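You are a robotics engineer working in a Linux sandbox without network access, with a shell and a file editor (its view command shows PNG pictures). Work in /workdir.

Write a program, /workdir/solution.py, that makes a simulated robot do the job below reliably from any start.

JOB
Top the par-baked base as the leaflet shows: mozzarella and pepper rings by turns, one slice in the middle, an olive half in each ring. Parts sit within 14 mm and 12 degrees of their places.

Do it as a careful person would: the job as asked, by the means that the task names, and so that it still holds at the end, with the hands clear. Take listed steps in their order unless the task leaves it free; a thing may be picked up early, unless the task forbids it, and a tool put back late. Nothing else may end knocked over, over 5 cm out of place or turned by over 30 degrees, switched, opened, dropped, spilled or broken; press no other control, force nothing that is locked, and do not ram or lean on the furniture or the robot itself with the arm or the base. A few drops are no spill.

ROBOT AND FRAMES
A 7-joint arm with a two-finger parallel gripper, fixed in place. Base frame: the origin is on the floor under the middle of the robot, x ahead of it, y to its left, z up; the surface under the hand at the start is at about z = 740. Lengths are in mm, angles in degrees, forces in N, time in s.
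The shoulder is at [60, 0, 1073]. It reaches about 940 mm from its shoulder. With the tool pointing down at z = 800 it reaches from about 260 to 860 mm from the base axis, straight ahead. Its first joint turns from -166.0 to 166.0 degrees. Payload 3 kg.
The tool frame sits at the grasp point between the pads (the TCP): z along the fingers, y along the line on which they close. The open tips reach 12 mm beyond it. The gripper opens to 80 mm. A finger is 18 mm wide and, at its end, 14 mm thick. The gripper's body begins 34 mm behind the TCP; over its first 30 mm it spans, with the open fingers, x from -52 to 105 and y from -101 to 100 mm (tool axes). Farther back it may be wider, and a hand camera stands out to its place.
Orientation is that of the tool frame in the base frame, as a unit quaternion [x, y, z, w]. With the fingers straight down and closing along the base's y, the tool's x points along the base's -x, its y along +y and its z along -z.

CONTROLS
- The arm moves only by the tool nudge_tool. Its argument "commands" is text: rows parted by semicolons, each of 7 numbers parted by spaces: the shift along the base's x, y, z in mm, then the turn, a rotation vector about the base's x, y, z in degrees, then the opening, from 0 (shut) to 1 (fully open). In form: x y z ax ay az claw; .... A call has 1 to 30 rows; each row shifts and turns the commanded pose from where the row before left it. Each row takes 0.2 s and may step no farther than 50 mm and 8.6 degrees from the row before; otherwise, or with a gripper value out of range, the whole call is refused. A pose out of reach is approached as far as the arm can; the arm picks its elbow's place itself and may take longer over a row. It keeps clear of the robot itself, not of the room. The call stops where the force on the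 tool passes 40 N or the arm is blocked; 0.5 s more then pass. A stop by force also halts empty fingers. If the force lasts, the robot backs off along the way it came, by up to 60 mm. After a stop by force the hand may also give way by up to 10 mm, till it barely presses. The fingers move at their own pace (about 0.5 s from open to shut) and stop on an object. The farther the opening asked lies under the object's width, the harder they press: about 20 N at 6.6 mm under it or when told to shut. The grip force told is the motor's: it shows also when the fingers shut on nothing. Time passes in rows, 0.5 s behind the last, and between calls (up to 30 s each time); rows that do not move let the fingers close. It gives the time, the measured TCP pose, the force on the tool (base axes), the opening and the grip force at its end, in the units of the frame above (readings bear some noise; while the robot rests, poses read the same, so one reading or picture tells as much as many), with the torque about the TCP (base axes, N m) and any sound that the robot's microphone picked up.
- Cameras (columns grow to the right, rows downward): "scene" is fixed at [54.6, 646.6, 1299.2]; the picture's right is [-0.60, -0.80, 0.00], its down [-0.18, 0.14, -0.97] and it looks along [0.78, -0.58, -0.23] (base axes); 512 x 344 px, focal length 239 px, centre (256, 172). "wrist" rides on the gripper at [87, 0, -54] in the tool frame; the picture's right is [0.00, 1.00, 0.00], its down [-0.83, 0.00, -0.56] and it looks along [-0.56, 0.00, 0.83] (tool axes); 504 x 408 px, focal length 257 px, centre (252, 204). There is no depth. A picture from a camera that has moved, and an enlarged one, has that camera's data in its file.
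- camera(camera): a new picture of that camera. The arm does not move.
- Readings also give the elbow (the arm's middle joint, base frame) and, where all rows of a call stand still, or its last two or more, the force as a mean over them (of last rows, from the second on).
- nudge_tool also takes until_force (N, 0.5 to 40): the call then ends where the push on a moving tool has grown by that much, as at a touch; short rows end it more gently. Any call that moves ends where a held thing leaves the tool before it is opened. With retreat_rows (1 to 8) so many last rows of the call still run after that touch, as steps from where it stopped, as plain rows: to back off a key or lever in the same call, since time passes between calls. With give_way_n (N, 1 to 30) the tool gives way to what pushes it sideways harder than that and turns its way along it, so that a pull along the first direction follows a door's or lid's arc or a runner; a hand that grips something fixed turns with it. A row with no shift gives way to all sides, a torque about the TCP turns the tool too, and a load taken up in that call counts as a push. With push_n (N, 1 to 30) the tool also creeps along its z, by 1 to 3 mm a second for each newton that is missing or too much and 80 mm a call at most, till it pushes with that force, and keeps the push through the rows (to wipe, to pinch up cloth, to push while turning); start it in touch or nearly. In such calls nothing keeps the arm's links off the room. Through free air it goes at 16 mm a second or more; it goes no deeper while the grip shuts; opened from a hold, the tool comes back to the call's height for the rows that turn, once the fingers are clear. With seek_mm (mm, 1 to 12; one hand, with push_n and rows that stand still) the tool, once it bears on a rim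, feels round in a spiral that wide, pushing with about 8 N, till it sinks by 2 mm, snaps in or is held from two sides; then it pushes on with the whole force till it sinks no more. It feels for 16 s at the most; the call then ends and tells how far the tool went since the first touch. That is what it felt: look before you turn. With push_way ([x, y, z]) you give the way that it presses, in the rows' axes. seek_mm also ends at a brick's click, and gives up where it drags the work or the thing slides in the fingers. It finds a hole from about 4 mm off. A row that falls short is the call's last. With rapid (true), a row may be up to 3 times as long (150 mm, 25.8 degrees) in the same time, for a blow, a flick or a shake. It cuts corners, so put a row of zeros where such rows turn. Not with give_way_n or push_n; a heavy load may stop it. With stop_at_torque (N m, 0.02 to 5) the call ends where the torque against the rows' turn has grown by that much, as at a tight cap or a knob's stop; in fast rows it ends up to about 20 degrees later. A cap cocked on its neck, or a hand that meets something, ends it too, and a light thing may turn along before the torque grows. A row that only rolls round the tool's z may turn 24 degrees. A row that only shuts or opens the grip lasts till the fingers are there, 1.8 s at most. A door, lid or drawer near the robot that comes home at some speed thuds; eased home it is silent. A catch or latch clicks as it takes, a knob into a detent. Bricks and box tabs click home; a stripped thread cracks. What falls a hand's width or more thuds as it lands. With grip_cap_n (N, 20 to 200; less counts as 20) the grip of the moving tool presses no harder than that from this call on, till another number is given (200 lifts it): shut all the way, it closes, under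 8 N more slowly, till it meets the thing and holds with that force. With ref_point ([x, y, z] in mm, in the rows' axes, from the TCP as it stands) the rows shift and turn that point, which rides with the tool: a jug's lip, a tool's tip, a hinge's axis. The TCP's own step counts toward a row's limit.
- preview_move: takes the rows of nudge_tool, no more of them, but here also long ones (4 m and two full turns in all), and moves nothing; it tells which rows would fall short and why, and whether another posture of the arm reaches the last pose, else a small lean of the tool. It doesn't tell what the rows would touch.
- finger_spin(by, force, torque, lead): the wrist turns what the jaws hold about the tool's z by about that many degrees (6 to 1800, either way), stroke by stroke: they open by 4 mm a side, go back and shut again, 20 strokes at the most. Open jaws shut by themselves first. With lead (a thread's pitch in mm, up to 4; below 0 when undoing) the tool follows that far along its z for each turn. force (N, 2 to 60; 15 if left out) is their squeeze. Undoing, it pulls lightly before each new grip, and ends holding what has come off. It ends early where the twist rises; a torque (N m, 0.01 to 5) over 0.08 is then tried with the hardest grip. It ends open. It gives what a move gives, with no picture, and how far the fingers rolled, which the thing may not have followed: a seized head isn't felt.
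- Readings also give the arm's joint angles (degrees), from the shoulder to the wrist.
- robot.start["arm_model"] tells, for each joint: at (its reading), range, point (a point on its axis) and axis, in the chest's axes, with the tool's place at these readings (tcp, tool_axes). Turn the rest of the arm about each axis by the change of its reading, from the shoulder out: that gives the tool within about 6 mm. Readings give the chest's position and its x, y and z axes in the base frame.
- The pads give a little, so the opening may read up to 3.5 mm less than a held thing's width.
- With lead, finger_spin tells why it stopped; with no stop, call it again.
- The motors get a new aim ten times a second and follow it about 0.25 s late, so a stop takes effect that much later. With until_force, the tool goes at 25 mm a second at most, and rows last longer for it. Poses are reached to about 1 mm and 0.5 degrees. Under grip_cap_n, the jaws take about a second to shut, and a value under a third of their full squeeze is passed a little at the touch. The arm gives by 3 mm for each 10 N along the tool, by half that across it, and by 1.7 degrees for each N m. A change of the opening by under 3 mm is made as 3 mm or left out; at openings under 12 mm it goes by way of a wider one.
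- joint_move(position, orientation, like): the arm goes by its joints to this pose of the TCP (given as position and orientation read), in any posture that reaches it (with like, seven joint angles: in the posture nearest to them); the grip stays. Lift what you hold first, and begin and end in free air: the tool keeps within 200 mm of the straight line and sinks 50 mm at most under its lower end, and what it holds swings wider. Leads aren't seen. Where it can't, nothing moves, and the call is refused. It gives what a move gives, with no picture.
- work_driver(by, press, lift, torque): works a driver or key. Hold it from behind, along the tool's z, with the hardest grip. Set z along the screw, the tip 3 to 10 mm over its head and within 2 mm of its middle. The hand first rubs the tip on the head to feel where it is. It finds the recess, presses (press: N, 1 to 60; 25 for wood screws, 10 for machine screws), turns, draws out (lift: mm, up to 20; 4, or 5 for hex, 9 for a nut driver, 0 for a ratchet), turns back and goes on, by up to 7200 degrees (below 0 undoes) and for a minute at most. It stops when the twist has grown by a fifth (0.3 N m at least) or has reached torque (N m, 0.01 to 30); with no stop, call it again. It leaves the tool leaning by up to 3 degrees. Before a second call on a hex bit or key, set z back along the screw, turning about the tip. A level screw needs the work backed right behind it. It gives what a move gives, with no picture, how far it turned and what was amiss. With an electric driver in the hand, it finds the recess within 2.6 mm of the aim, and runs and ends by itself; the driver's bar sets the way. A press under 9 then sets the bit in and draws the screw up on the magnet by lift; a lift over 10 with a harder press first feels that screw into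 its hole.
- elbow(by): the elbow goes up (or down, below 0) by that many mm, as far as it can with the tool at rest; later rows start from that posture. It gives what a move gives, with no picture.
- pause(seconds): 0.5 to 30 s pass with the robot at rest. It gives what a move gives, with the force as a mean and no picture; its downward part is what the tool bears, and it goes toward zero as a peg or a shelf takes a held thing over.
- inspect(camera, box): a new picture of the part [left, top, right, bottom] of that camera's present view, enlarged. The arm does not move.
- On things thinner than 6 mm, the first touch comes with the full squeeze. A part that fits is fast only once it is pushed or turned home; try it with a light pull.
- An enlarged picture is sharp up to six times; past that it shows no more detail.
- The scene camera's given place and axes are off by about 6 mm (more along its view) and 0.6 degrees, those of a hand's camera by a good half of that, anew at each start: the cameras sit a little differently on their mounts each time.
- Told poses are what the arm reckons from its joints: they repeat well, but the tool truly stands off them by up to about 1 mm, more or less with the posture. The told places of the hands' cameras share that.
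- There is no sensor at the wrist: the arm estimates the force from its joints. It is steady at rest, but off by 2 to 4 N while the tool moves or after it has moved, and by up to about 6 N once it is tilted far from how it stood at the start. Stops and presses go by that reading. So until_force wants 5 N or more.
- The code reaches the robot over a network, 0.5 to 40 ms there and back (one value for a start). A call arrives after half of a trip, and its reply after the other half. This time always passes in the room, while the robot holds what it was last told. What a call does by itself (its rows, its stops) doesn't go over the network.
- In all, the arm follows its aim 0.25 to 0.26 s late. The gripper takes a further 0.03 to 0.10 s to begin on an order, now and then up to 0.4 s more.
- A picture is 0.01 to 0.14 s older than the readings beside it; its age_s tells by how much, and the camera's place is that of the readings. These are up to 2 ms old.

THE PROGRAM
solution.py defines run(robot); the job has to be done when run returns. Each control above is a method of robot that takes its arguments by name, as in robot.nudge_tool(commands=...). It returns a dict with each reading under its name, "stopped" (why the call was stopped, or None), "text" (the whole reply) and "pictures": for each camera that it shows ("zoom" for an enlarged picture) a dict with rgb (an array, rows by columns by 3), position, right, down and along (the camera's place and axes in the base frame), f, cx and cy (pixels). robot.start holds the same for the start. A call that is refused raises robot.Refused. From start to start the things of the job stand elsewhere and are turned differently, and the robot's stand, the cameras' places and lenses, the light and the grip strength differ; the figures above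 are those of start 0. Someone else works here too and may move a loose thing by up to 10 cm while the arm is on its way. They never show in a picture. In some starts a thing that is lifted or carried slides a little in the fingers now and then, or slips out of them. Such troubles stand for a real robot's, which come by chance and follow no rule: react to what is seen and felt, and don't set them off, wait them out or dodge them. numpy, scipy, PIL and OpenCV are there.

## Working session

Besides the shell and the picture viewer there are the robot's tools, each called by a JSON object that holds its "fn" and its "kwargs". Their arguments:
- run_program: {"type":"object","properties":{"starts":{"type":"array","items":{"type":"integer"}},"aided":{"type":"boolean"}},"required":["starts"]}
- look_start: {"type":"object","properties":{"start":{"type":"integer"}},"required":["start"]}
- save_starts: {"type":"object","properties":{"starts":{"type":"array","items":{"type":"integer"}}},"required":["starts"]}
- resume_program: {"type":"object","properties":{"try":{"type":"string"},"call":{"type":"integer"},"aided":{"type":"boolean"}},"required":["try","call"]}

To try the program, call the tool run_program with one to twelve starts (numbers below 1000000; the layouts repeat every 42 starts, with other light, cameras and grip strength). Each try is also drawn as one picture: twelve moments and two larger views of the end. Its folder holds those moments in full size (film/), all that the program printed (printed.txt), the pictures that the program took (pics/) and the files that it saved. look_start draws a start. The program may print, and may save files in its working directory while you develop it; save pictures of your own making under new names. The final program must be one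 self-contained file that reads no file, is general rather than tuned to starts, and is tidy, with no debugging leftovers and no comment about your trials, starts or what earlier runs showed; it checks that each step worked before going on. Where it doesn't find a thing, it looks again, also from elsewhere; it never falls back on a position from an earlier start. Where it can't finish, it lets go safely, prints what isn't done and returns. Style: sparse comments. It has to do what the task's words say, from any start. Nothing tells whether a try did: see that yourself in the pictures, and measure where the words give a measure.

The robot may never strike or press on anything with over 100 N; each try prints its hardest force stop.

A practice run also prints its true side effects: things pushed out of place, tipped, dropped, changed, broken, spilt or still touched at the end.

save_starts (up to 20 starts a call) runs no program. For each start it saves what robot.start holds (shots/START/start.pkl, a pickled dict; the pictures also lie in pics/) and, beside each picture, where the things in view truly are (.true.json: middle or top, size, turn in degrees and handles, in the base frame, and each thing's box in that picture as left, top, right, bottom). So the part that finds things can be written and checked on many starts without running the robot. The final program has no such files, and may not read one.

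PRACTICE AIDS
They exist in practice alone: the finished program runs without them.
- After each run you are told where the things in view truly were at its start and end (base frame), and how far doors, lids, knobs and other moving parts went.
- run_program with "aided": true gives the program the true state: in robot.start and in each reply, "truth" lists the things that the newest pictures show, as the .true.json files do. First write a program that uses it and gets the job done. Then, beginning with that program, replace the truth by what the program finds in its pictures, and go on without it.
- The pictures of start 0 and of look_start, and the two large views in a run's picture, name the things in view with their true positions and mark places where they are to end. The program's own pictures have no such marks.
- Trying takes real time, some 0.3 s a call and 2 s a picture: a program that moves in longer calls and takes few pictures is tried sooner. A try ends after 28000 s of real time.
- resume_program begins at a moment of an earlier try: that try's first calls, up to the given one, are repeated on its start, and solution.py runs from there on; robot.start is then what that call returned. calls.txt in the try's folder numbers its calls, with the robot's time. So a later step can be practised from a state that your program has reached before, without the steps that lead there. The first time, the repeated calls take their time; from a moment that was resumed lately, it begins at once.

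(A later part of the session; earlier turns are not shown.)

```bash
cd /workdir; cat src/b_world.py
```

```text
def grid(centre, yaw, half_x, half_y, pitch):
    """Level points round centre; rows run along yaw, columns to its left."""
    x, y = (np.arange(-int(half / pitch), int(half / pitch) + 1) * pitch for half in (half_x, half_y))
    return centre + x[:, None, None] * heading(float(yaw)) + y[None, :, None] * heading(yaw + 90.0)


def area_mean(image, mask):
    """Mean of the image's known values under the mask at every place, and the share that is known."""
    known, kernel = np.isfinite(image).astype(np.float32), (mask / mask.sum()).astype(np.float32)
    total, share = (cv2.filter2D(a, -1, kernel, borderType=cv2.BORDER_CONSTANT)
                    for a in (np.nan_to_num(image).astype(np.float32), known))
    return total / np.maximum(share, 1e-3), share


def find_base(view):
    """The sauce disc, wherever within reach it is, or None."""
    points = grid(UP * SAUCE, 0.0, 1050, 1050, 5)
    red = np.clip((view.read(redness, points) - 0.2) / 0.15, 0, 1)
    red[(points - view.origin) @ view.axes[:, 2] < 30] = np.nan
    r = np.linalg.norm(grid(np.zeros(3), 0.0, 150, 150, 5), axis=-1)
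    inside, share = area_mean(red, r < SAUCE_RADIUS - 5)
    outside, _ = area_mean(red, (r > SAUCE_RADIUS + 12) & (r < 150))
    rating = (inside - 1.5 * outside) * np.sqrt(np.clip(share, 0, 1)) * (np.hypot(*points.T[:2]).T < 900)
    best = np.unravel_index(np.argmax(rating), rating.shape)
    if rating[best] < 0.35:
        return None
    return fit_base(view, Thing(BASE, points[best]))


def fit_base(view, base):
    return fit(view, base, (25, 10, 6, 5), 96, slack=3.0, anchor=0.05)


def find_leaflet(view, base):
    """The direction in which the leaflet stands behind the base, and a point on its foot, or None."""
    centre, best = base.pos * [1, 1, 0] + UP * (TABLE + 1), (0.015, None, None)
    for yaw in azimuth(base.pos) + np.arange(-35, 35.1, 1.0):
        strip = view.read(greyness, grid(centre + 200 * heading(yaw), yaw, 56, 160, 2))
        rise = np.clip(np.nan_to_num(strip[3:] - strip[:-3]), -0.12, 0.12)
        rise = (rise.mean(axis=1) - 0.3 * rise.std(axis=1)) * np.linspace(1, 0.7, len(rise))
        if rise.max() > best[0]:
            best = (rise.max(), yaw, 147.0 + 2 * np.argmax(rise))
    _, yaw, distance = best
    if yaw is None:
        return None
    across = np.arange(-170, 171, 4.0)
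    for reach in (8, 3):
        points = centre + distance * heading(yaw) + across[:, None] * heading(yaw + 90)
        toward = view.project(points - heading(yaw)) - view.project(points)
        px = np.linalg.norm(toward, axis=1)
        offset, height, _ = find_edges(view, greyness, view.project(points), toward / px[:, None], reach, 1.5)
        line = least_squares(lambda k: (k[0] + k[1] * across / 100 - offset / px) * (height > 0.05),
                             [0.0, 0.0], loss="soft_l1", f_scale=0.5).x
        distance, yaw = distance - line[0], yaw + np.degrees(line[1] / 100)
    return yaw, centre + distance * heading(yaw)


def fit_tray(view, tray, reaches=(9, 5, 3, 2), anchor=0.0):
    return fit(view, tray, reaches, 160, slack=1.0, anchor=anchor)


def find_tray(view, centre, yaw):
    """The tray that lies near centre, turned roughly by yaw, or None."""
    x, y, _ = np.abs(grid(np.zeros(3), 0.0, 150, 111, 3)).transpose(2, 0, 1)
    depth = np.maximum(x - TRAY_HALF[0], y - TRAY_HALF[1])
    found = []
    for kind in TRAYS:
        best = (-np.inf,)
        for angle in yaw + np.arange(-40, 41, 4.0):
            points = grid(centre * [1, 1, 0] + UP * TRAY_RIM, angle, 290, 250, 3)
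            score = view.read(kind.score, points)
            score = np.clip(score - np.nanmedian(score), -2 * kind.contrast, 5 * kind.contrast)
            inside, share = area_mean(score, (depth < -1) & (depth > -14))
            rating = (inside - area_mean(score, (depth > 1) & (depth < 12))[0]) * (share > 0.5) * share
            at = np.unravel_index(np.argmax(rating), rating.shape)
            best = max(best, (rating[at], angle, tuple(points[at][:2])))
        found.append(fit_tray(view, Thing(kind, np.array([*best[2], TABLE]), best[1])))
    white, black = found
    tray = black if black.match > 0.7 or black.match > white.match else white
    return tray if tray.match > 0.5 else None


def box_distance(points, tray, corner):
    over = np.abs(tray.local(points)[..., :2]) - TRAY_HALF + corner
    return np.linalg.norm(np.maximum(over, 0), axis=-1) + np.minimum(over.max(axis=-1), 0) - corner


def part_distance(points, part):
    x, y, _ = np.moveaxis(part.local(points), -1, 0)
    r = np.hypot(x, y)
    if part.kind is RING:
        return np.abs(r - ring_radius(np.degrees(np.arctan2(y, x))) + 2.6) - 2.6
    if part.kind is OLIVE:
        return r - (r + 1e-5) / np.hypot(x / 11.5 + 1e-6, y / 9.0)
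    return r - part.kind.radius


def spot_candidates(view, kind, points, pitch):
    """Points of the grid round which the score falls outward as it does at a part of this kind."""
    inner, outer, spread = {SLICE: (14, 30, 1), RING: (21, 35, 7), OLIVE: (5, 17, 5)}[kind]
    image = view.read(kind.score, points).astype(np.float32)
    known = np.isfinite(image)
    size = 2 * int(spread / pitch / 2 + 0.5) + 1
    high = cv2.dilate(np.where(known, image, np.float32(-9)), np.ones((size, size), np.uint8))
    low = np.where(known, image, np.float32(9))
    rating = np.zeros_like(image)
    for way in heading(np.arange(12) * 30.0)[:, :2]:
        fall = (np.roll(high, np.round(way * inner / pitch).astype(int), (0, 1))
                - np.roll(low, np.round(way * outer / pitch).astype(int), (0, 1)))
        rating += np.clip(fall / kind.contrast - 0.5, 0, 2) / 24
    rating = cv2.GaussianBlur(rating, (0, 0), 3 / pitch)
    size = 2 * int(0.7 * kind.radius / pitch) + 1
    peaks = (rating > 0.42) & (rating >= cv2.dilate(rating, np.ones((size, size), np.uint8)))
    return points[peaks][np.argsort(-rating[peaks])[:16]]


def has_colour(view, part):
    """Whether the part's upper side has the colour of its kind."""
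    kind = part.kind
    angles = np.arange(24) * 15.0
    radii = ring_radius(angles) - 2.5 if kind is RING else kind.radius * np.tile([0.2, 0.4, 0.55], 8)
    top = part.pos + (heading(angles) * radii[:, None] + UP * (kind.height - 2)) @ part.axes().T
    red, green = view.read(redness, top), view.read(greenness, top)
    if np.isfinite(red).sum() < 6:
        return False
    if kind is RING:
        return np.nanmedian(green) > 0.1
    if kind is SLICE:
        return np.nanpercentile(red, 75) < 0.22 and np.nanpercentile(green, 75) < 0.1
    return (np.nanmedian(red) < 0.3 and np.nanmedian(green) < 0.1
            and np.nanmedian(view.read(darkness, top)) > np.nanmedian(view.image(darkness)[::4, ::4]) + 0.1)


class World:
    """What is known of the base, the leaflet, the trays and the toppings."""

    def __init__(self, base, facing, leaflet):
        self.base, self.facing, self.leaflet = base, facing, leaflet
        self.pattern_yaw = facing
        self.trays, self.parts = [], []

    def point(self, ahead, left):
        return self.base.pos + ahead * heading(self.facing) + left * heading(self.facing + 90)

    def solids(self, without=()):
        """The height of each solid's top, its middle and radius, and the signed distance from its footprint."""
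        base = self.base.pos
        yield BOARD, base, BOARD_RADIUS, lambda p: spacing(p, base) - BOARD_RADIUS
        yield SAUCE, base, BASE_RADIUS, lambda p: spacing(p, base) - BASE_RADIUS
        yield CRUST, base, BASE_RADIUS, lambda p: np.maximum(
            spacing(p, base) - BASE_RADIUS, SAUCE_RADIUS - spacing(p, base))
        for tray in self.trays:
            yield TRAY_FLOOR, tray.pos, 166, lambda p, t=tray: box_distance(p, t, 0)
            yield TRAY_RIM, tray.pos, 166, lambda p, t=tray: np.maximum(
                box_distance(p, t, 0), -box_distance(p, t, TRAY_CORNER) - RIM_WIDTH)
        for part in self.parts:
            if part not in without:
                top = part.pos[2] + part.kind.height + np.linalg.norm(part.slope) * part.kind.radius * 0.7
                yield top, part.pos, part.kind.radius, lambda p, t=part: part_distance(p, t)

    def heights(self, points, without=()):
        level = np.full(points.shape[:-1], TABLE)
        for top, middle, radius, distance in self.solids(without):
            if spacing(points, middle).min() < radius:
                level = np.where((distance(points) < 0) & (top > level), top, level)
        return level

    def leaflet_distance(self, points):
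        d = (points - self.leaflet) @ turn(self.facing)
        return np.maximum(LEAFLET_LEAN * d[..., 2] - d[..., 0], np.abs(d[..., 1]) - LEAFLET_HALF_WIDTH)

    def clearance(self, points, without=(), gap=1.0, far=12.0):
        """Level distance of each point from what reaches up to within gap of it, told up to far."""
        room = np.where(points[..., 2] < TABLE + gap, -far, np.minimum(self.leaflet_distance(points), far))
        for top, middle, radius, distance in self.solids(without):
            near = points[..., 2] < top + gap
            near[near] = spacing(points[near], middle) < radius + far
            room[near] = np.minimum(room[near], distance(points[near]))
        return room

    def settle(self, view, part, without=()):
        """The part moved along its line of sight to where it would come to rest."""
        kind = part.kind
        disc = grid(np.zeros(3), 0.0, kind.radius, kind.radius, kind.radius / 8).reshape(-1, 3)
        outer = spacing(disc, np.zeros(3)) / kind.radius
        foot = disc[(outer < (0.55 if kind is OLIVE else 0.82)) & (outer > (0.66 if kind is RING else -1))]
        middle = part.pos + UP * kind.height / 2

        def under(z):
            pos = view.at_height(middle, z + kind.height / 2) * [1, 1, 0]
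            return pos + UP * z, self.heights(pos + foot, without)

        for z in (TRAY_FLOOR, SAUCE, TABLE, BOARD, SAUCE + SLICE.height):
            pos, level = under(z)
            if np.all(level == z):
                return replace(part, pos=pos, slope=np.zeros(3))
        slopes = grid(np.zeros(3), 0.0, 0.6, 0.6, 0.04).reshape(-1, 3)
        z = part.pos[2]
        for _ in range(4):
            pos, level = under(z)
            rest = np.max(level - 0.85 * slopes @ foot.T, axis=1) + np.linalg.norm(slopes, axis=1)
            best = np.argmin(rest)
            z += 0.7 * (rest[best] - z)
        return replace(part, pos=under(z)[0], slope=slopes[best] * 0.85)

    def locate(self, view, part, without=()):
        """The part fitted to the picture and resting on what is under it."""
        found = fit(view, part)
        if found.match < 0.8 * found.seen and found.kind.period:
            found = fit_any_yaw(view, found)
        for _ in range(2):
            resting = self.settle(view, found, without)
            if abs(resting.pos[2] - found.pos[2]) < 0.5 and np.allclose(resting.slope, found.slope, atol=0.03):
                break
            found = fit(view, resting)
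        return found

    def hidden_by_leaflet(self, view, points):
        rays = view.origin + (points - view.origin) * np.array([0.5, 0.75, 0.9, 1.0])[:, None, None]
        return (self.leaflet_distance(rays) < 4).any(axis=0)

    def update(self, view):
        """Takes in a picture: refines the known parts, forgets those that are gone and adds new ones."""
        for part in list(self.parts):
            self.review(view, part)
        points = grid(self.point(-50, 0), self.facing, 310, 560, 2)
        points[..., 2] = np.where(spacing(points, self.base.pos) < BASE_RADIUS + 5, SAUCE, TRAY_FLOOR) + 5
        in_view = np.isfinite(view.read(redness, points)) & (spacing(points, view.origin) < 1.8 * (
            view.origin[2] - points[..., 2]))
        if not in_view.any():
            return
        rows, columns = np.nonzero(in_view)
        points = points[rows.min():rows.max() + 1, columns.min():columns.max() + 1]
        for kind in (RING, SLICE, OLIVE):
            spots = spot_candidates(view, kind, points, 2)
            for spot in spots[~self.hidden_by_leaflet(view, spots)]:
                guess = Thing(kind, spot - UP * 5)
                if self.is_known(view, guess):
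                    continue
                part = self.locate(view, fit(view, guess, (8, 4)))
                if (part.match > 0.6 and abs(part.swell) < 0.8 + 0.5 / view.scale(part.pos)
                        and has_colour(view, part) and not self.is_known(view, part)):
                    self.parts.append(part)

    def is_known(self, view, found):
        return any(part.kind is found.kind and spacing(view.at_height(found.pos, part.pos[2]), part.pos) < 9
                   for part in self.parts)

    def review(self, view, part):
        above = [p for p in self.parts if p.pos[2] >= part.pos[2] - 0.5]
        drop, away = view.origin[2] - part.pos[2], spacing(view.origin, part.pos)
        if away > 1.8 * drop or np.isnan(view.read(redness, part.pos + UP * 5 + 5 * np.eye(3))).all():
            return
        found = self.locate(view, part, above)
        moved = spacing(found.pos, part.pos) > 2.5 + 0.01 * np.hypot(drop, away)
        if found.match > 0.55 and has_colour(view, found):
            if moved or found.doubt < 1.3 * part.doubt:
                vars(part).update(vars(found))
        elif found.seen > 0.8 and away < 1.3 * drop and (moved or found.match < 0.3 or not has_colour(view, found)):
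            self.parts.remove(part)

    def places(self, kind):
        """Where the leaflet wants the parts of a kind."""
        start = self.pattern_yaw + (45 if kind is SLICE else 0)
        spots = [self.base.pos + PATTERN_RADIUS * heading(start + 90.0 * k) for k in range(4)]
        return [Thing(kind, spot, self.pattern_yaw + 90) for spot in spots + [self.base.pos] * (kind is SLICE)]

    def occupant(self, place, shift, angle):
        """The part that lies flat at a place, within that shift and angle, or None."""
        kind = place.kind
        return next((part for part in self.parts if part.kind is kind and spacing(part.pos, place.pos) < shift
                     and abs(part.pos[2] - SAUCE) < 1 and np.isfinite(part.doubt)
                     and (not kind.period or abs(wrap(part.yaw - place.yaw, kind.period)) < angle)), None)
```

```bash
cd /workdir; cat src/c_arm.py src/d_plan.py
```

```text
CLOCK = [0.0]  #T
def trace(*a): open("trace.txt", "a").write("%5.1f " % CLOCK[0] + " ".join(map(str, a)) + "\n")  #T
SHOULDER = np.array([60.0, 0.0, 1073.0])
MAX_STRETCH = 714.0
YAW_RANGE = (-105.0, 192.0)
CAMERA, CAMERA_ALONG = np.array([87.0, 0.0, -54.0]), np.array([-0.56, 0.0, 0.83])
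TIP, FINGER_HALF_WIDTH, FINGER_THICKNESS, FULL_OPENING = 12.3, 9.0, 14.0, 80.0
HAND = np.array([*itertools.product((-52, 0, 40), np.linspace(-101, 101, 13), (-34, -75)),
                 *itertools.product((70, 105), (-25, 0, 25), (-36, -90))], float)


def attitude(yaw, tilt):
    """Tool axes for fingers that point down and lean by tilt toward yaw; they close across that direction."""
    angles = np.stack(np.broadcast_arrays(yaw, 180.0 - np.asarray(tilt)), -1)
    return Rotation.from_euler("ZY", angles, degrees=True).as_matrix()


def placed(points, position, axes):
    return position[..., None, :] + points @ np.swapaxes(axes, -1, -2)


def stretch(position, axes):
    """Distance from the shoulder to the wrist joint."""
    along = axes[..., 2]
    d = position - 207 * along - SHOULDER
    axial = np.sum(d * along, -1)
    return np.hypot(axial, np.linalg.norm(d - axial[..., None] * along, axis=-1) - 88)


def wrist_angle(yaw, position):
    return yaw - np.degrees(np.arctan2(position[..., 1], position[..., 0]))


class Arm:
    def __init__(self, robot):
        self.robot = robot
        self.opening = FULL_OPENING
        self.keep_out = None
        self.take(robot.start)

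    def take(self, reading):
        self.reading = reading
        CLOCK[0] = reading["time"]  #T
        self.position = np.array(reading["position"], float)
        self.axes = Rotation.from_quat(reading["orientation"]).as_matrix()
        middle = azimuth(self.position) + np.mean(YAW_RANGE)
        self.yaw = middle + wrap(azimuth(self.axes[:, 1]) - 90 - middle)
        self.tilt = float(np.degrees(np.arctan2(self.axes[:, 2] @ heading(self.yaw), -self.axes[2, 2])))

    def fingers(self):
        """Convex pieces that cover the fingers."""
        tip = list(itertools.product((-10.5, 10.5), (-0.3, 16), (-10, 13.3)))
        link = [*itertools.product((-11, 11), (6, 19), (-6,)), *itertools.product((-14, 14), (10, 32), (-36,))]
        return [placed((np.array(piece) + [0, self.reading["opening"] / 2, 0]) * [1, side, 1], self.position, self.axes)
                for piece in (tip, link) for side in (1, -1)]

    def send(self, steps, **options):
        claw = self.opening / FULL_OPENING
        rows = "; ".join(" ".join(f"{value:.4f}" for value in (*step, claw)) for step in steps)
        self.take(self.robot.nudge_tool(commands=rows, **options))
        return self.reading["stopped"]

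    def set_jaws(self, opening, **options):
        self.opening = opening
        self.send(np.zeros((2, 6)), **options)

    def path(self, position, yaw, tilt, step):
        """Rows that swing round the base to the pose, drawn in where it is out of reach or near the leaflet."""
        ends = [[np.hypot(*p[:2]), azimuth(p), p[2], y, t]
                for p, y, t in ((self.position, self.yaw, self.tilt), (position, yaw, tilt))]
        radius, bearing, z, yaws, tilts = np.linspace(*ends, 150).T.copy()
        axes = attitude(yaws, tilts)
        for _ in range(200):
            points = heading(bearing) * radius[:, None] + UP * z[:, None]
            too_far = stretch(points, axes) > MAX_STRETCH + 2
            if self.keep_out:
                too_far |= self.keep_out(placed(HAND, points, axes)).min(axis=1) < 2
            if not too_far.any():
                break
            radius[too_far] -= 1.5
        points[0] = self.position
        effort = np.maximum(np.linalg.norm(np.diff(points, axis=0), axis=1) / step,
                            np.hypot(np.diff(yaws), np.diff(tilts)) / 7.8)
        effort = np.append(0, np.cumsum(effort + 1e-9))
        marks = np.linspace(0, effort[-1], int(np.ceil(effort[-1])) + 1)
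        way = np.stack([np.interp(marks, effort, column) for column in (*points.T, yaws, tilts)], -1)
        turns = Rotation.from_matrix([self.axes, *attitude(way[1:, 3], way[1:, 4])])
        return np.hstack([np.diff(way[:, :3], axis=0), (turns[1:] * turns[:-1].inv()).as_rotvec(degrees=True)])

    def move(self, position, yaw=None, tilt=None, opening=None, step=45.0, **options):
        """Goes to the pose; returns why it was stopped, or None."""
        if opening is not None:
            self.opening = opening
        rows = self.path(position, self.yaw if yaw is None else yaw, self.tilt if tilt is None else tilt, step)
        rows = np.vstack([rows, np.zeros(6)])
        for first in range(0, len(rows), 30):
            stopped = self.send(rows[first:first + 30], **options)
            if stopped:
                trace("   STOP", stopped, self.position, position.round(1), self.reading["contact_force"])  #T
                return stopped
        return None

    def rise(self, z, step=25.0):
        """Goes straight up to that height, also through stops for a part that seems to have left the fingers."""
        goal, yaw, tilt = self.position * [1, 1, 0] + UP * z, self.yaw, self.tilt
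        for _ in range(3):
            if self.position[2] > z - 3 or not self.move(goal, yaw, tilt, step=step):
                return

    def aim(self, point, yaw, tilt, distance, opening=FULL_OPENING):
        """Puts the camera at that distance from the point, looking at it."""
        position = point - attitude(yaw, tilt) @ (CAMERA + distance * CAMERA_ALONG)
        yaw += np.clip(wrist_angle(yaw, position), *YAW_RANGE) - wrist_angle(yaw, position)
        self.move(position, yaw, tilt, opening)


TILTS = (0, -5, -10, -15, -20, -25, -30, -35, -40, 5, 10)


@dataclass
class Grip:
    """A tool pose and the openings with which it takes a part."""
    position: np.ndarray
    yaw: float
    tilt: float
    wide: float
    shut: float
    cost: float


def finger_points(narrow, wide):
    """Points on both fingers, in tool axes, as they sweep between two openings."""
    narrow, wide = (np.asarray(opening, float)[..., None] / 2 for opening in (narrow, wide))
    face = [(x, share, 0, TIP) for x in np.linspace(-1, 1, 5) for share in np.linspace(0, 1, 5)]
    flank = [(x, share, flare, z) for x in (-1, 1) for share in (0, 0.5, 1)
             for flare, z in ((0, 7), (0, 1), (3, -8), (12, -24))]
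    x, share, flare, z = np.array(face + flank).T
    y = narrow + share * (wide + FINGER_THICKNESS + flare - narrow)
    finger = np.stack(np.broadcast_arrays(x * FINGER_HALF_WIDTH, y, z), -1)
    return np.concatenate([finger, finger * [1, -1, 1]], axis=-2)


def tip_depth(tilt):
    return TIP * np.cos(np.radians(tilt)) + FINGER_HALF_WIDTH * np.abs(np.sin(np.radians(tilt)))


def pose_cost(world, arm, position, yaw, tilt):
    """How awkward these tool poses are; infinite where the arm can't take them or the hand would touch something."""
    axes, wrist = attitude(yaw, tilt), wrist_angle(yaw, position)
    reach = stretch(position, axes)
    cost = 0.04 * np.maximum(reach - 695, 0) + 0.003 * np.abs(wrist - 20) + 0.002 * np.abs(yaw - arm.yaw)
    fine = (reach < MAX_STRETCH) & (wrist > YAW_RANGE[0]) & (wrist < YAW_RANGE[1])
    fine[fine] = world.clearance(placed(HAND, position[fine], axes[fine]), gap=3).min(axis=-1) > 5
    return np.where(fine, cost, np.inf)


def crowding(room, wanted):
    return np.where(room > 1.0, 4 * (np.maximum(wanted - room, 0) / wanted) ** 2, np.inf)


def holds(part):
    """Ways to take a part: yaw, shift along and across the pads, width there, wide and shut opening, and cost."""
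    if part.kind is SLICE:
        return [(yaw, 0, 0, 46, wide, 43, cost)
                for yaw in np.arange(0, 180, 7.5) for wide, cost in ((57, 0), (53, 0.8))]
    if part.kind is RING:
        flats, corners = part.yaw + np.array([45, 135]), part.yaw + np.array([0, 90])
        return ([(yaw, along, 0, 45.4, wide, 42, cost + abs(along) / 8) for yaw in flats
                 for along in (0, -4, 4, -8, 8) for wide, cost in ((58, 0), (53, 0.8))]
                + [(yaw, 0, 0, 52, wide, 47.5, cost) for yaw in corners for wide, cost in ((62, 2.0), (58, 2.6))])
    ways = []
    for skew in np.arange(-75, 91, 7.5):
        width = 2 * np.hypot(*(heading(skew)[:2] * [9, 11.5]))
        ways += [(part.yaw + skew, along, 0, width, width + extra, width - 4.2,
                  cost + abs(along) / 5 + 0.3 * (skew != 0) + abs(skew) / 60 + 0.5 * (abs(skew) > 16))
                 for along in (0, -2.5, 2.5) for extra, cost in ((10, 0), (6, 0.6))]
    return ways


def plan_grip(world, arm, part, shunned=()):
    """The best grip on a part whose fingers and hand are clear of everything else, or None."""
    tilts = TILTS if part.kind is not OLIVE or part.slope.any() else TILTS[:7]
    lifts = (2.0, 3.5) if not part.slope.any() else (0.0, 2.0, 3.5)
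    yaw, along, across, width, wide, shut, cost, half_turns, tilt, lift = np.array(
        [(*way, *rest) for way in holds(part) for rest in itertools.product((-1, 0, 1), tilts, lifts)], float).T
    middle = azimuth(part.pos) + np.mean(YAW_RANGE)
    yaw = middle + wrap(yaw - middle, 180) + 180 * half_turns
    axes = attitude(yaw, tilt)
    corner = FINGER_HALF_WIDTH - np.minimum(FINGER_HALF_WIDTH, 1.7 / np.tan(np.radians(np.abs(tilt) + 0.01)))
    pad = np.stack([np.sign(tilt) * corner, 0 * tilt, TIP + 0 * tilt], -1)
    shift = heading(yaw) * along[:, None] + heading(yaw + 90) * across[:, None]
    position = part.pos + shift - np.einsum("nij,nj->ni", axes, pad)
    position[:, 2] = part.pos[2] + shift @ part.slope + lift + tip_depth(tilt)
    level_tilt = tilt - np.degrees(np.arctan(heading(yaw) @ part.slope))
    cost = (cost + np.abs(lift - 2) * 0.8 + np.abs(level_tilt) * (0.12 if part.kind is OLIVE else 0.035)
            + 0.05 * np.maximum(level_tilt, 0) + 12 * np.abs(heading(yaw + 90) @ part.slope))
    for bad_yaw in shunned:
        cost += 1.2 * (np.abs(wrap(yaw - bad_yaw, 180)) < 20)
    wrist = wrist_angle(yaw, position)
    live = np.flatnonzero((stretch(position, axes) < MAX_STRETCH) & (wrist > YAW_RANGE[0]) & (wrist < YAW_RANGE[1]))
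    best = None
    for batch in np.array_split(live[np.argsort(cost[live])], len(live) // 300 + 1):
        if not len(batch) or best and cost[batch[0]] > best.cost:
            break
        fingers = placed(finger_points(width[batch], wide[batch]), position[batch], axes[batch])
        total = (cost[batch] + crowding(world.clearance(fingers, [part]).min(axis=1), 5.0)
                 + pose_cost(world, arm, position[batch], yaw[batch], tilt[batch]))
        i = batch[np.argmin(total)]
        if total.min() < (best.cost if best else np.inf):
            best = Grip(position[i], yaw[i], tilt[i], wide[i], shut[i], total.min())
    return best


@dataclass
class Held:
    """A part in the fingers: its place in tool axes, its yaw from the tool's, and the tilt that keeps it level."""
    kind: Kind
    offset: np.ndarray
    yaw: float
    tilt: float
    grip: Grip

    def is_square(self):
        """Whether the pads lie on its flat sides, so that its yaw can be trusted."""
        return not self.kind.period or abs(wrap(self.yaw - 45 * (self.kind is RING), self.kind.period)) < 20

    def thing(self, arm):
        return Thing(self.kind, arm.position + arm.axes @ self.offset, arm.yaw + self.yaw,
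                     heading(arm.yaw) * np.tan(np.radians(arm.tilt - self.tilt)))


def plan_release(world, arm, held, place):
    """The tool's position and yaw that let the part down at the place from as low as the fingers can go, or None."""
    turns = np.arange(-180, 180, held.kind.period or 7.5)
    middle = azimuth(place.pos) + np.mean(YAW_RANGE)
    yaw, drop = np.array([*itertools.product(middle + wrap(place.yaw - held.yaw + turns - middle),
                                             np.arange(2.5, 19, 1.5))]).T
    tilt = np.full(len(yaw), held.tilt)
    axes = attitude(yaw, tilt)
    position = place.pos + UP * drop[:, None] - axes @ held.offset
    fingers = placed(finger_points(held.grip.shut, held.grip.wide + 2), position, axes)
    cost = (0.4 * drop + crowding(world.clearance(fingers, gap=2.0).min(axis=1), 4.0)
            + pose_cost(world, arm, position, yaw, tilt))
    best = np.argmin(cost)
    return (position[best], yaw[best]) if np.isfinite(cost[best]) else None


def plan_push(world, arm, part):
    """Start, end, yaw and tilt of a stroke of the shut fingers that slides a part into the open, or None.

    A ring is dragged from inside, other parts are pushed from behind.
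    """
    kind, best = part.kind, (-10.0, None)
    top = part.pos[2] + kind.height
    travel = np.linspace(0, 36, 8) if kind is RING else np.linspace(-12, 14, 8) - kind.radius
    fingers = (finger_points(0, 0) - UP * TIP) * [1.2, 1.1, 1]
    middle = azimuth(part.pos) + np.mean(YAW_RANGE)
    for way in np.arange(0, 360, 15.0):
        ahead = part.pos + UP + heading(way) * np.linspace(0, kind.radius + 8, 5)[:, None]
        room = world.clearance(ahead, [part], 0, 60)
        if room[1:].min() <= min(room[0], kind.radius) or room[-1] < room[0] + 2:
            continue
        tips = part.pos + heading(way) * travel[:, None]
        yaws = (part.yaw + np.add.outer([45, 135, 225, 315], [0, -5, 5, -10, 10]).ravel() if kind is RING
                else way + np.array([0, 180]))
        for tilt, yaw in itertools.product(TILTS, middle + wrap(yaws - middle)):
            axes = attitude(yaw, tilt)
            position, rating = tips - TIP * axes[:, 2], room[-1] - room[0] - 0.2 * abs(tilt)
            if rating <= best[0] or stretch(position + UP * 8, axes).max() > MAX_STRETCH:
                continue
            swept = placed(fingers, tips, axes)
            lift = UP * np.max(np.maximum(world.heights(swept, [part]) + 1.3, part.pos[2] + 3) - swept[..., 2])
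            swept, position = swept + lift, position + lift
            if swept[..., 2].min() < top - 1.2:
                gap = part_distance(swept[0, swept[0, :, 2] < top + 1], part).min()
                rating -= (8 * max(1 - gap, 0) + 99 * (gap < -0.2)
                           + pose_cost(world, arm, position, np.full(8, yaw), np.full(8, tilt)).max())
                best = max(best, (rating, (position[0], position[-1], yaw, tilt)), key=lambda b: b[0])
    return best[1]


def spare_place(world, kind, yaw):
    """A free spot on a tray for a part that is in the way."""
    spots = np.concatenate([grid(tray.pos, tray.yaw, 90, 50, 10).reshape(-1, 3) for tray in world.trays])
    spots[:, 2] = TRAY_FLOOR
    own = np.array([min(world.trays, key=lambda t: spacing(t.pos, s)).kind is TRAYS[kind is SLICE] for s in spots])
    rating = world.clearance(spots + UP * 2, far=60) + 15 * own - 0.08 * np.hypot(*spots.T[:2])
    return Thing(kind, spots[np.argmax(rating)], yaw)
```

```bash
cd /workdir; cat src/e_task.py
```

```text
CARRY_HEIGHT = CRUST + 13
HOVER = 68.0
TOUCH = 6.0
LOOKOUTS = ((0, 275), (0, -275), (0, 0), (-150, 200), (-150, -200), (-60, 420), (-60, -420), (-220, 0),
            (90, 320), (90, -320))


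class Stuck(Exception):
    pass


class Cook:
    def __init__(self, robot):
        self.robot, self.arm = robot, Arm(robot)
        self.mount = np.zeros(6)
        self.world = self.held = None
        self.tried_grips, self.redone = [], []

    def photo(self):
        return View(self.robot.camera(camera="wrist")["pictures"]["wrist"], self.mount, self.arm.fingers())

    def close_up(self, whole, point, half_size):
        """An enlarged picture of the surroundings of a point in the present view."""
        size = np.array(whole.picture["rgb"].shape[1::-1])
        half = np.minimum(np.ceil(half_size * whole.scale(point) * size / size[1]), size // 2)
        middle = np.clip(whole.project(point).round(), half, size - half)
        box = [int(v) for v in (*(middle - half), *(middle + half))]
        return View(self.robot.inspect(camera="wrist", box=box)["pictures"]["zoom"], self.mount, self.arm.fingers())

    def from_above(self, point, yaw, distance=350.0):
        self.arm.rise(CRUST + 45)
        self.arm.aim(point, yaw, -20.0, distance, None if self.held else FULL_OPENING)
        return self.photo()

    def seek_base(self):
        """A picture of the whole base from above, and the base in it."""
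        def glimpses():
            if self.world:
                yield self.from_above(self.world.base.pos, self.world.facing)
            yield View(self.robot.camera(camera="scene")["pictures"]["scene"])
            yield self.photo()
            here = azimuth(self.arm.position)
            for bearing in sorted(np.arange(-80.0, 81, 40), key=lambda b: abs(b - here)):
                self.arm.move(420 * heading(bearing) + UP * (TABLE + 340), bearing, 0.0)
                yield self.photo()

        for glimpse in glimpses():
            guess = find_base(glimpse)
            for _ in range(2):
                if not guess:
                    break
                view = self.from_above(guess.pos, azimuth(guess.pos))
                guess = find_base(view)
                if guess and guess.match > 0.75:
                    return view, guess
        raise Stuck("the base was not found")

    def survey(self):
        """Finds everything, and the true seat of the wrist camera."""
        view, base = self.seek_base()
        leaflet = find_leaflet(view, base)
        for skew in (20, -20):
            leaflet = leaflet or find_leaflet(self.from_above(base.pos + 80 * heading(azimuth(base.pos)),
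                                                              azimuth(base.pos) + skew), base)
        if not leaflet:
            raise Stuck("the leaflet was not found")
        self.world = world = World(base, *leaflet)
        self.arm.keep_out = world.leaflet_distance
        views = [view] + self.find_trays()
        for view in views:
            world.update(view)
        landmarks = [p for p in world.parts if p.kind is SLICE] or [p for p in world.parts if p.kind is RING]
        if not landmarks:
            raise Stuck("no toppings were found")
        landmark = min(landmarks, key=lambda p: np.hypot(*p.pos[:2])).pos
        for swing in (-75, 30, 135):
            self.arm.aim(landmark + UP * 5, azimuth(landmark) + swing, 0.0, 170)
            views.append(self.photo())
        for _ in range(2):
            self.mount = calibrate(views, world.parts, self.mount)
            views = [View(view.picture, self.mount, view.hidden_by) for view in views]
            world.base = fit_base(views[0], world.base)
            world.trays = [max((fit_tray(view, tray) for view in views), key=lambda t: t.match)
                           for tray in world.trays]
            world.parts = []
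            for view in views:
                world.update(view)
        world.facing, world.leaflet = find_leaflet(views[0], world.base) or leaflet
        world.pattern_yaw = world.facing
        trace("mount", self.mount.round(1), "base", world.base.pos.round(1), "facing %.1f" % world.facing, [sum(p.kind is k for p in world.parts) for k in TOPPINGS], len(world.trays))  #T

    def find_trays(self):
        """Looks for a tray on either side of the base and returns the pictures."""
        world, views = self.world, []
        world.trays = []
        for side in (-1, 1):
            for ahead, left in ((0, 275), (-50, 340), (-120, 250)):
                centre = world.point(ahead, side * left)
                views.append(self.from_above(centre, world.facing))
                tray = find_tray(views[-1], centre, world.facing)
                if tray and tray.match > 0.7:
                    world.trays.append(tray)
                    break
        return views

    def overview(self):
        """Measures the base and all that is on it from above."""
        world = self.world
        view = self.from_above(world.base.pos, self.arm.yaw if abs(self.arm.yaw - world.facing) < 40 else world.facing,
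                               270)
        base = fit_base(view, world.base)
        if base.match < 0.7:
            view, base = self.seek_base()
        moved = spacing(base.pos, world.base.pos) > 5
        world.base = base
        world.update(view)
        outer = [azimuth(p.pos - base.pos) - 45 - world.pattern_yaw for p in world.parts
                 if p.kind is SLICE and abs(spacing(p.pos, base.pos) - PATTERN_RADIUS) < 6]
        if moved and outer:
            world.pattern_yaw += float(np.median(wrap(np.array(outer), 90)))
        trace("overview", base.pos.round(1), "m%.2f" % base.match, "MOVED" * int(moved))  #T

    def base_is_in_place(self, view):
        before = self.world.base
        if spacing(view.origin, before.pos) > view.origin[2] - SAUCE + BASE_RADIUS:
            return True
        now = fit_base(view, before)
        return now.seen < 0.25 or (now.match > 0.5 * now.seen and spacing(now.pos, before.pos) < 8)

    def look(self):
        """Takes a picture from where the hand is; returns False if it had to go and look further."""
        world, view = self.world, self.photo()
        if not self.base_is_in_place(view):
            trace("base seems moved")  #T
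            self.overview()
            return False
        for i, tray in enumerate(world.trays):
            now = fit_tray(view, tray, (5, 3, 2), anchor=1.0)
            if now.seen > 0.3 and now.match < 0.35 * now.seen:
                trace("tray seems moved", tray.kind.name, now.seen, now.match)  #T
                for view in self.find_trays():
                    world.update(view)
                return False
            if now.seen > 0.3 and spacing(view.origin, tray.pos) < 200:
                world.trays[i] = now
        world.update(view)
        return True

    def is_set(self, place):
        """The part that fills a place; the limits widen, within the job's, where it was done over before."""
        tries = sum(kind is place.kind and spacing(pos, place.pos) < 20 for kind, pos in self.redone)
        return self.world.occupant(place, *((9, 9.5) if tries < 3 else (12.5, 11.5)))

    def open_places(self, kind):
        return [place for place in self.world.places(kind) if not self.is_set(place)]

    def loose(self, kind):
        done = [self.is_set(place) for place in self.world.places(kind)]
        return [part for part in self.world.parts if part.kind is kind and part not in done]

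    def search(self, kind, rounds):
        """Looks round the table, anew each round, until a loose part of this kind is known."""
        world, here = self.world, self.arm.position
        spots = [world.point(*spot) for spot in LOOKOUTS]
        for spot in sorted(spots[:3], key=lambda s: spacing(s, here)) + spots[3:]:
            view = self.from_above(spot, world.facing + (0, 60, -60)[rounds % 3], (290, 220, 250)[rounds % 3])
            world.update(view)
            if self.loose(kind):
                return True
        return False

    def plan(self, part):
        shunned = [yaw for pos, yaw in self.tried_grips if spacing(pos, part.pos) < 12]
        return plan_grip(self.world, self.arm, part, shunned)

    def hover(self, part):
        """Brings the hand over the part and measures it there; returns whether it was seen."""
        arm = self.arm
        for _ in range(3):
            grip = self.plan(part)
            arm.rise(CRUST + 35)
            if grip:
                arm.move(grip.position - attitude(grip.yaw, grip.tilt)[:, 2] * HOVER + UP * 0.3 * abs(grip.tilt),
                         grip.yaw, grip.tilt, grip.wide)
            else:
                arm.aim(part.pos, azimuth(part.pos), -10.0, 180)
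            part.doubt, before = np.inf, part.pos
            steady = self.look()
            if part not in self.world.parts:
                return False
            if steady and np.isfinite(part.doubt) and spacing(before, part.pos) < 15:
                return True
        trace("hover failed", part.kind.name, part.pos.round(1), part.match)  #T
        self.world.parts.remove(part)
        return False

    def lower(self, position, yaw, tilt):
        """Feels its way down to the pose; returns whether it got there."""
        arm = self.arm
        for step in (3.0, 1.0):
            arm.move(position, yaw, tilt, step=step, until_force=TOUCH)
            miss = arm.position - position
            if np.linalg.norm(miss) < 1.1 or miss[2] > 2.5:
                break
        return abs(miss[2]) < 1.6 and np.linalg.norm(miss) < 3

    def pick(self, part, grip):
        """Takes the part up to the height for carrying; returns whether it is held."""
        arm, world = self.arm, self.world
        arm.move(grip.position + UP * 16, grip.yaw, grip.tilt, grip.wide, step=25)
        now = fit(self.photo(), part)
        trace("pick", part.kind.name, part.pos.round(1), "yaw %.0f m%.2f" % (part.yaw, part.match), part.slope.round(2) if part.slope.any() else "", "grip %.0f/%.0f w%.0f/%.1f c%.1f" % (grip.yaw, grip.tilt, grip.wide, grip.shut, grip.cost), "now", (now.pos - part.pos)[:2].round(1), "%.2f/%.2f" % (now.match, now.seen))  #T
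        self.tried_grips.append((part.pos, grip.yaw))
        if now.match < 0.3 * now.seen or spacing(now.pos, part.pos) > 5:
            return False
        if not self.lower(grip.position, grip.yaw, grip.tilt):
            return False
        slope = np.degrees(np.arctan(heading(arm.yaw) @ part.slope))
        self.held = Held(part.kind, (part.pos - arm.position) @ arm.axes, part.yaw - arm.yaw, arm.tilt - slope, grip)
        arm.set_jaws(grip.shut, grip_cap_n=200 if part.kind is SLICE else 20)
        for _ in range(3):
            trace("  shut w%.1f F%.1f" % (arm.reading["opening"], arm.reading["grip_force"]))  #T
            if arm.reading["grip_force"] > 0.5:
                break
            arm.set_jaws(grip.shut)
        arm.rise(arm.position[2] + max(CARRY_HEIGHT - part.pos[2], 12), step=12)
        if self.check_hand(self.photo()):
            world.parts.remove(part)
            return True
        self.let_go()
        return False

    def check_hand(self, view):
        """Whether the part is still between the fingers; notes how it lies there."""
        held, arm = self.held, self.arm
        expected = held.thing(arm)
        if held.kind is OLIVE:
            view = self.close_up(view, expected.pos + UP * 5, 22)
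        found = max((fit(view, expected, reaches) for reaches in ((4, 2.5, 1.5), (9, 5, 2.5, 1.5))),
                    key=lambda t: t.match)
        if held.kind is OLIVE and found.match < 0.7 * found.seen:
            found = max(found, fit_any_yaw(view, found), key=lambda t: t.match)
        offset = (found.pos - arm.position) @ arm.axes
        in_sight = (found.match > max(0.5 * found.seen, 0.15) and abs(found.swell) < 1.5 and abs(offset[1]) < 5
                    and has_colour(view, found))
        trace("  hand", offset.round(1), "yaw %.1f" % wrap(found.yaw - arm.yaw - 45 * (held.kind is RING), held.kind.period or 1), "m%.2f/%.2f sw%.1f" % (found.match, found.seen, found.swell), in_sight, "w%.1f F%.1f" % (arm.reading["opening"], arm.reading["grip_force"]))  #T
        if in_sight:
            held.offset = offset * [1, 0, 1]
            held.yaw = found.yaw - arm.yaw
        if held.kind is RING and held.is_square():
            held.yaw = 45.0
        if held.kind is SLICE:
            return in_sight or arm.reading["grip_force"] > 0.4
        return arm.reading["grip_force"] > 1.5

    def let_go(self):
        grip, self.held = self.held.grip, None
        self.arm.set_jaws(grip.wide)

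    def put(self, place):
        """Carries the held part to the place and lets it down; returns where it went, or None if it is lost.

        A part that is held askew goes to a tray instead, to be taken anew.
        """
        arm, held, world = self.arm, self.held, self.world
        for _ in range(6):
            on_base = place.pos[2] == SAUCE
            plan = plan_release(world, arm, held, place)
            if on_base and world.trays and not (plan and held.is_square()):
                place = spare_place(world, held.kind, arm.yaw + held.yaw)
                continue
            if not plan:
                break
            position, yaw = plan
            level = (position + attitude(yaw, held.tilt) @ held.offset)[2]
            if spacing(arm.position, position) > 9 or abs(arm.yaw - yaw) > 20:
                arm.move(position + UP * max(CARRY_HEIGHT - level, 6), yaw, held.tilt, step=30)
                view = self.photo()
                if not self.check_hand(view):
                    self.let_go()
                    return None
                if on_base and not self.base_is_in_place(view):
                    trace("base seems moved in put")  #T
                    before = world.base.pos
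                    self.overview()
                    place = replace(place, pos=place.pos + world.base.pos - before)
                continue
            arm.move(position + UP * 6, yaw, held.tilt, step=8)
            self.lower(position, yaw, held.tilt)
            trace("  put", place.pos.round(1), "drop %.1f" % (level - place.pos[2]), "yaw %.0f" % yaw, (arm.position - position).round(1))  #T
            self.let_go()
            return place
        raise Stuck(f"there is no room to put down a {held.kind.name}")

    def transfer(self, part, grip, place):
        """Moves a part to a place and looks at the outcome."""
        arm, world = self.arm, self.world
        source = part.pos
        if not self.pick(part, grip):
            arm.rise(CRUST + 60)
            self.look()
            return
        place = self.put(place)
        arm.rise(arm.position[2] + 12, step=8)
        arm.move(arm.position - arm.axes[:, 2] * (HOVER - 12) + UP * 0.3 * abs(arm.tilt))
        if place:
            self.redone.append((place.kind, place.pos))
            world.parts.append(replace(place))
        self.look()
        for p in world.parts: place and p.kind is place.kind and spacing(p.pos, place.pos) < 30 and trace("  ->", (p.pos - place.pos).round(1), "yaw %.1f m%.2f" % (wrap(p.yaw - place.yaw, p.kind.period or 1), p.match))  #T
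        if not place:
            trace("  LOST")  #T
            world.update(self.from_above((source + arm.position) / 2 * [1, 1, 0] + UP * SAUCE, world.facing, 290))

    def push(self, part):
        """Slides a part that is too hemmed in for the fingers; returns whether there was a way."""
        arm = self.arm
        stroke = plan_push(self.world, arm, part)
        trace("push", part.kind.name, part.pos.round(1), stroke and (stroke[0].round(1), stroke[1].round(1), "%.0f/%.0f" % stroke[2:]))  #T
        if not stroke:
            return False
        start, end, yaw, tilt = stroke
        arm.move(start + UP * 55, yaw, tilt, 0.0)
        part.doubt = np.inf
        before = part.pos
        if not self.look() or not np.isfinite(part.doubt) or spacing(part.pos, before) > 4:
            return True
        start, end = start + (part.pos - before), end + (part.pos - before)
        arm.move(start + UP * 14, yaw, tilt, step=20)
        if self.lower(start, yaw, tilt):
            arm.move(end, yaw, tilt, step=3, until_force=2 * TOUCH)
            arm.move(arm.position + (start - end) * 2.5 / spacing(start, end), yaw, tilt)
        arm.rise(arm.position[2] + 14, step=8)
        arm.rise(arm.position[2] + HOVER - 14)
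        arm.set_jaws(FULL_OPENING)
        self.look()
        return True

    def set_aside(self, part):
        grip = self.hover(part) and self.plan(part)
        if grip and self.world.trays:
            self.transfer(part, grip, spare_place(self.world, part.kind, part.yaw))

    def dig_out(self, part):
        """Takes the nearest other part away, and then this one."""
        others = [p for p in self.world.parts if p is not part and spacing(p.pos, part.pos) < 70]
        for other in sorted(others, key=lambda p: spacing(p.pos, part.pos))[:2]:
            self.set_aside(other)
            if part in self.world.parts and self.plan(part):
                self.set_aside(part)
                return

    def targets(self, kind):
        """The open places of a kind, those farthest from the loose parts first; olives go to their rings."""
        world, places = self.world, self.open_places(kind)
        if kind is OLIVE:
            rings = [world.occupant(replace(place, kind=RING), 14, 45) for place in places]
            places = [replace(place, pos=(3 * ring.pos + place.pos) / 4) for place, ring in zip(places, rings) if ring]
        return places

    def step(self, kind):
        """Sets one part of this kind, or works toward that."""
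        world = self.world
        loose = self.loose(kind)

        def urgency(part):
            on_base = spacing(part.pos, world.base.pos) < BOARD_RADIUS + part.kind.radius
            grip = self.plan(part)
            return (grip.cost if grip else 20) - 30 * on_base - 0.1 * part.pos[2] - 2 * part.match

        part = min(loose, key=urgency)
        if not self.hover(part) or part not in self.loose(kind):
            return
        grip = self.plan(part)
        if not grip or grip.cost > 3.2:
            if self.push(part):
                return
            if not grip:
                self.dig_out(part)
                return
        places = self.targets(kind)
        free = [place for place in places if not any(
            other is not part and spacing(other.pos, place.pos) < 0.85 * (other.kind.radius + kind.radius)
            and not (kind is OLIVE and other.kind is RING or kind is RING and other.kind is OLIVE
                     and spacing(other.pos, place.pos) < 6) for other in world.parts)]
        if free:
            near_home = spacing(part.pos, world.base.pos) < BOARD_RADIUS
            self.transfer(part, grip, (min if near_home else max)(free, key=lambda p: spacing(p.pos, part.pos)))
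        elif places:
            self.set_aside(min((p for p in world.parts if p is not part), key=lambda p: spacing(p.pos, places[0].pos)))

    def top(self):
        """Works through the leaflet's steps until a look from above shows every part in its place."""
        efforts, searches = dict.fromkeys(TOPPINGS, 0), dict.fromkeys(TOPPINGS, 0)
        checked = False
        while True:
            kind = next((k for k in TOPPINGS if self.targets(k) and efforts[k] < 16 and searches[k] < 3), None)
            if not kind:
                if checked:
                    return
                self.overview()
                checked = True
                continue
            checked = False
            if self.loose(kind):
                efforts[kind] += 1
                self.step(kind)
            else:
                trace("search", kind.name)  #T
                self.overview()
                if self.targets(kind) and not self.loose(kind) and not self.search(kind, searches[kind]):
                    searches[kind] += 1
                efforts[kind] += 0.5

    def withdraw(self):
        """Puts down what is held and takes the hand away."""
        arm = self.arm
        if self.held:
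            under = self.held.thing(arm).pos
            floor = self.world.heights(grid(under, 0.0, 45, 45, 3)).max()
            arm.move(arm.position - UP * max(under[2] - floor - 3, 0), step=4, until_force=TOUCH)
            self.let_go()
        arm.rise(TABLE + 160)
        arm.move(np.hypot(*arm.position[:2]).clip(0, 450) * heading(azimuth(arm.position)) + UP * (TABLE + 260),
                 azimuth(arm.position), 0.0, FULL_OPENING)

    def report(self):
        for kind in TOPPINGS:
            missing = sum(not self.world.occupant(place, 13, 12) for place in self.world.places(kind))
            if missing:
                print(f"Not done: {missing} x {kind.name} not in place.")


def calibrate(views, parts, mount):
    """The camera's seat for which the slices and rings stand in the same places in all the views."""
    marks = [part for part in parts if part.kind is not OLIVE]
    sightings = []
    for view in views:
        found = [(i, fit(view, fit(view, mark, (14, 8, 4)))) for i, mark in enumerate(marks)
                 if spacing(view.origin, mark.pos) < 1.5 * (view.origin[2] - mark.pos[2])]
        found = [(i, mark.pos + UP * 5) for i, mark in found if mark.match > 0.7 and not mark.slope.any()]
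        if found:
            index, points = (np.array(column) for column in zip(*found))
            weights = [[1 / (0.5 + 0.4 * view.scale(point))] for point in points]
            sightings.append((view.picture, index, points[:, 2:], view.project(points), weights))

    def misses(x):
        spots = x[6:].reshape(-1, 2)
        return np.concatenate([x[:6] / [4, 4, 4, 0.4, 0.4, 0.4], 0.002 * (x[6:] - start[6:])] + [
            ((View(picture, x[:6]).project(np.hstack([spots[index], z])) - pixels) * weights).ravel()
            for picture, index, z, pixels, weights in sightings])

    start = np.concatenate([mount] + [mark.pos[:2] for mark in marks])
    return least_squares(misses, start, loss="soft_l1", f_scale=1.0).x[:6]


def run(robot):
    cook = Cook(robot)
    try:
        cook.survey()
        cook.top()
    except (Stuck, robot.Refused) as trouble:
        print(f"Stopped: {trouble}.")
    cook.withdraw()
    if cook.world:
        cook.report()
    else:
        print("Not done: nothing was put on the base.")
```

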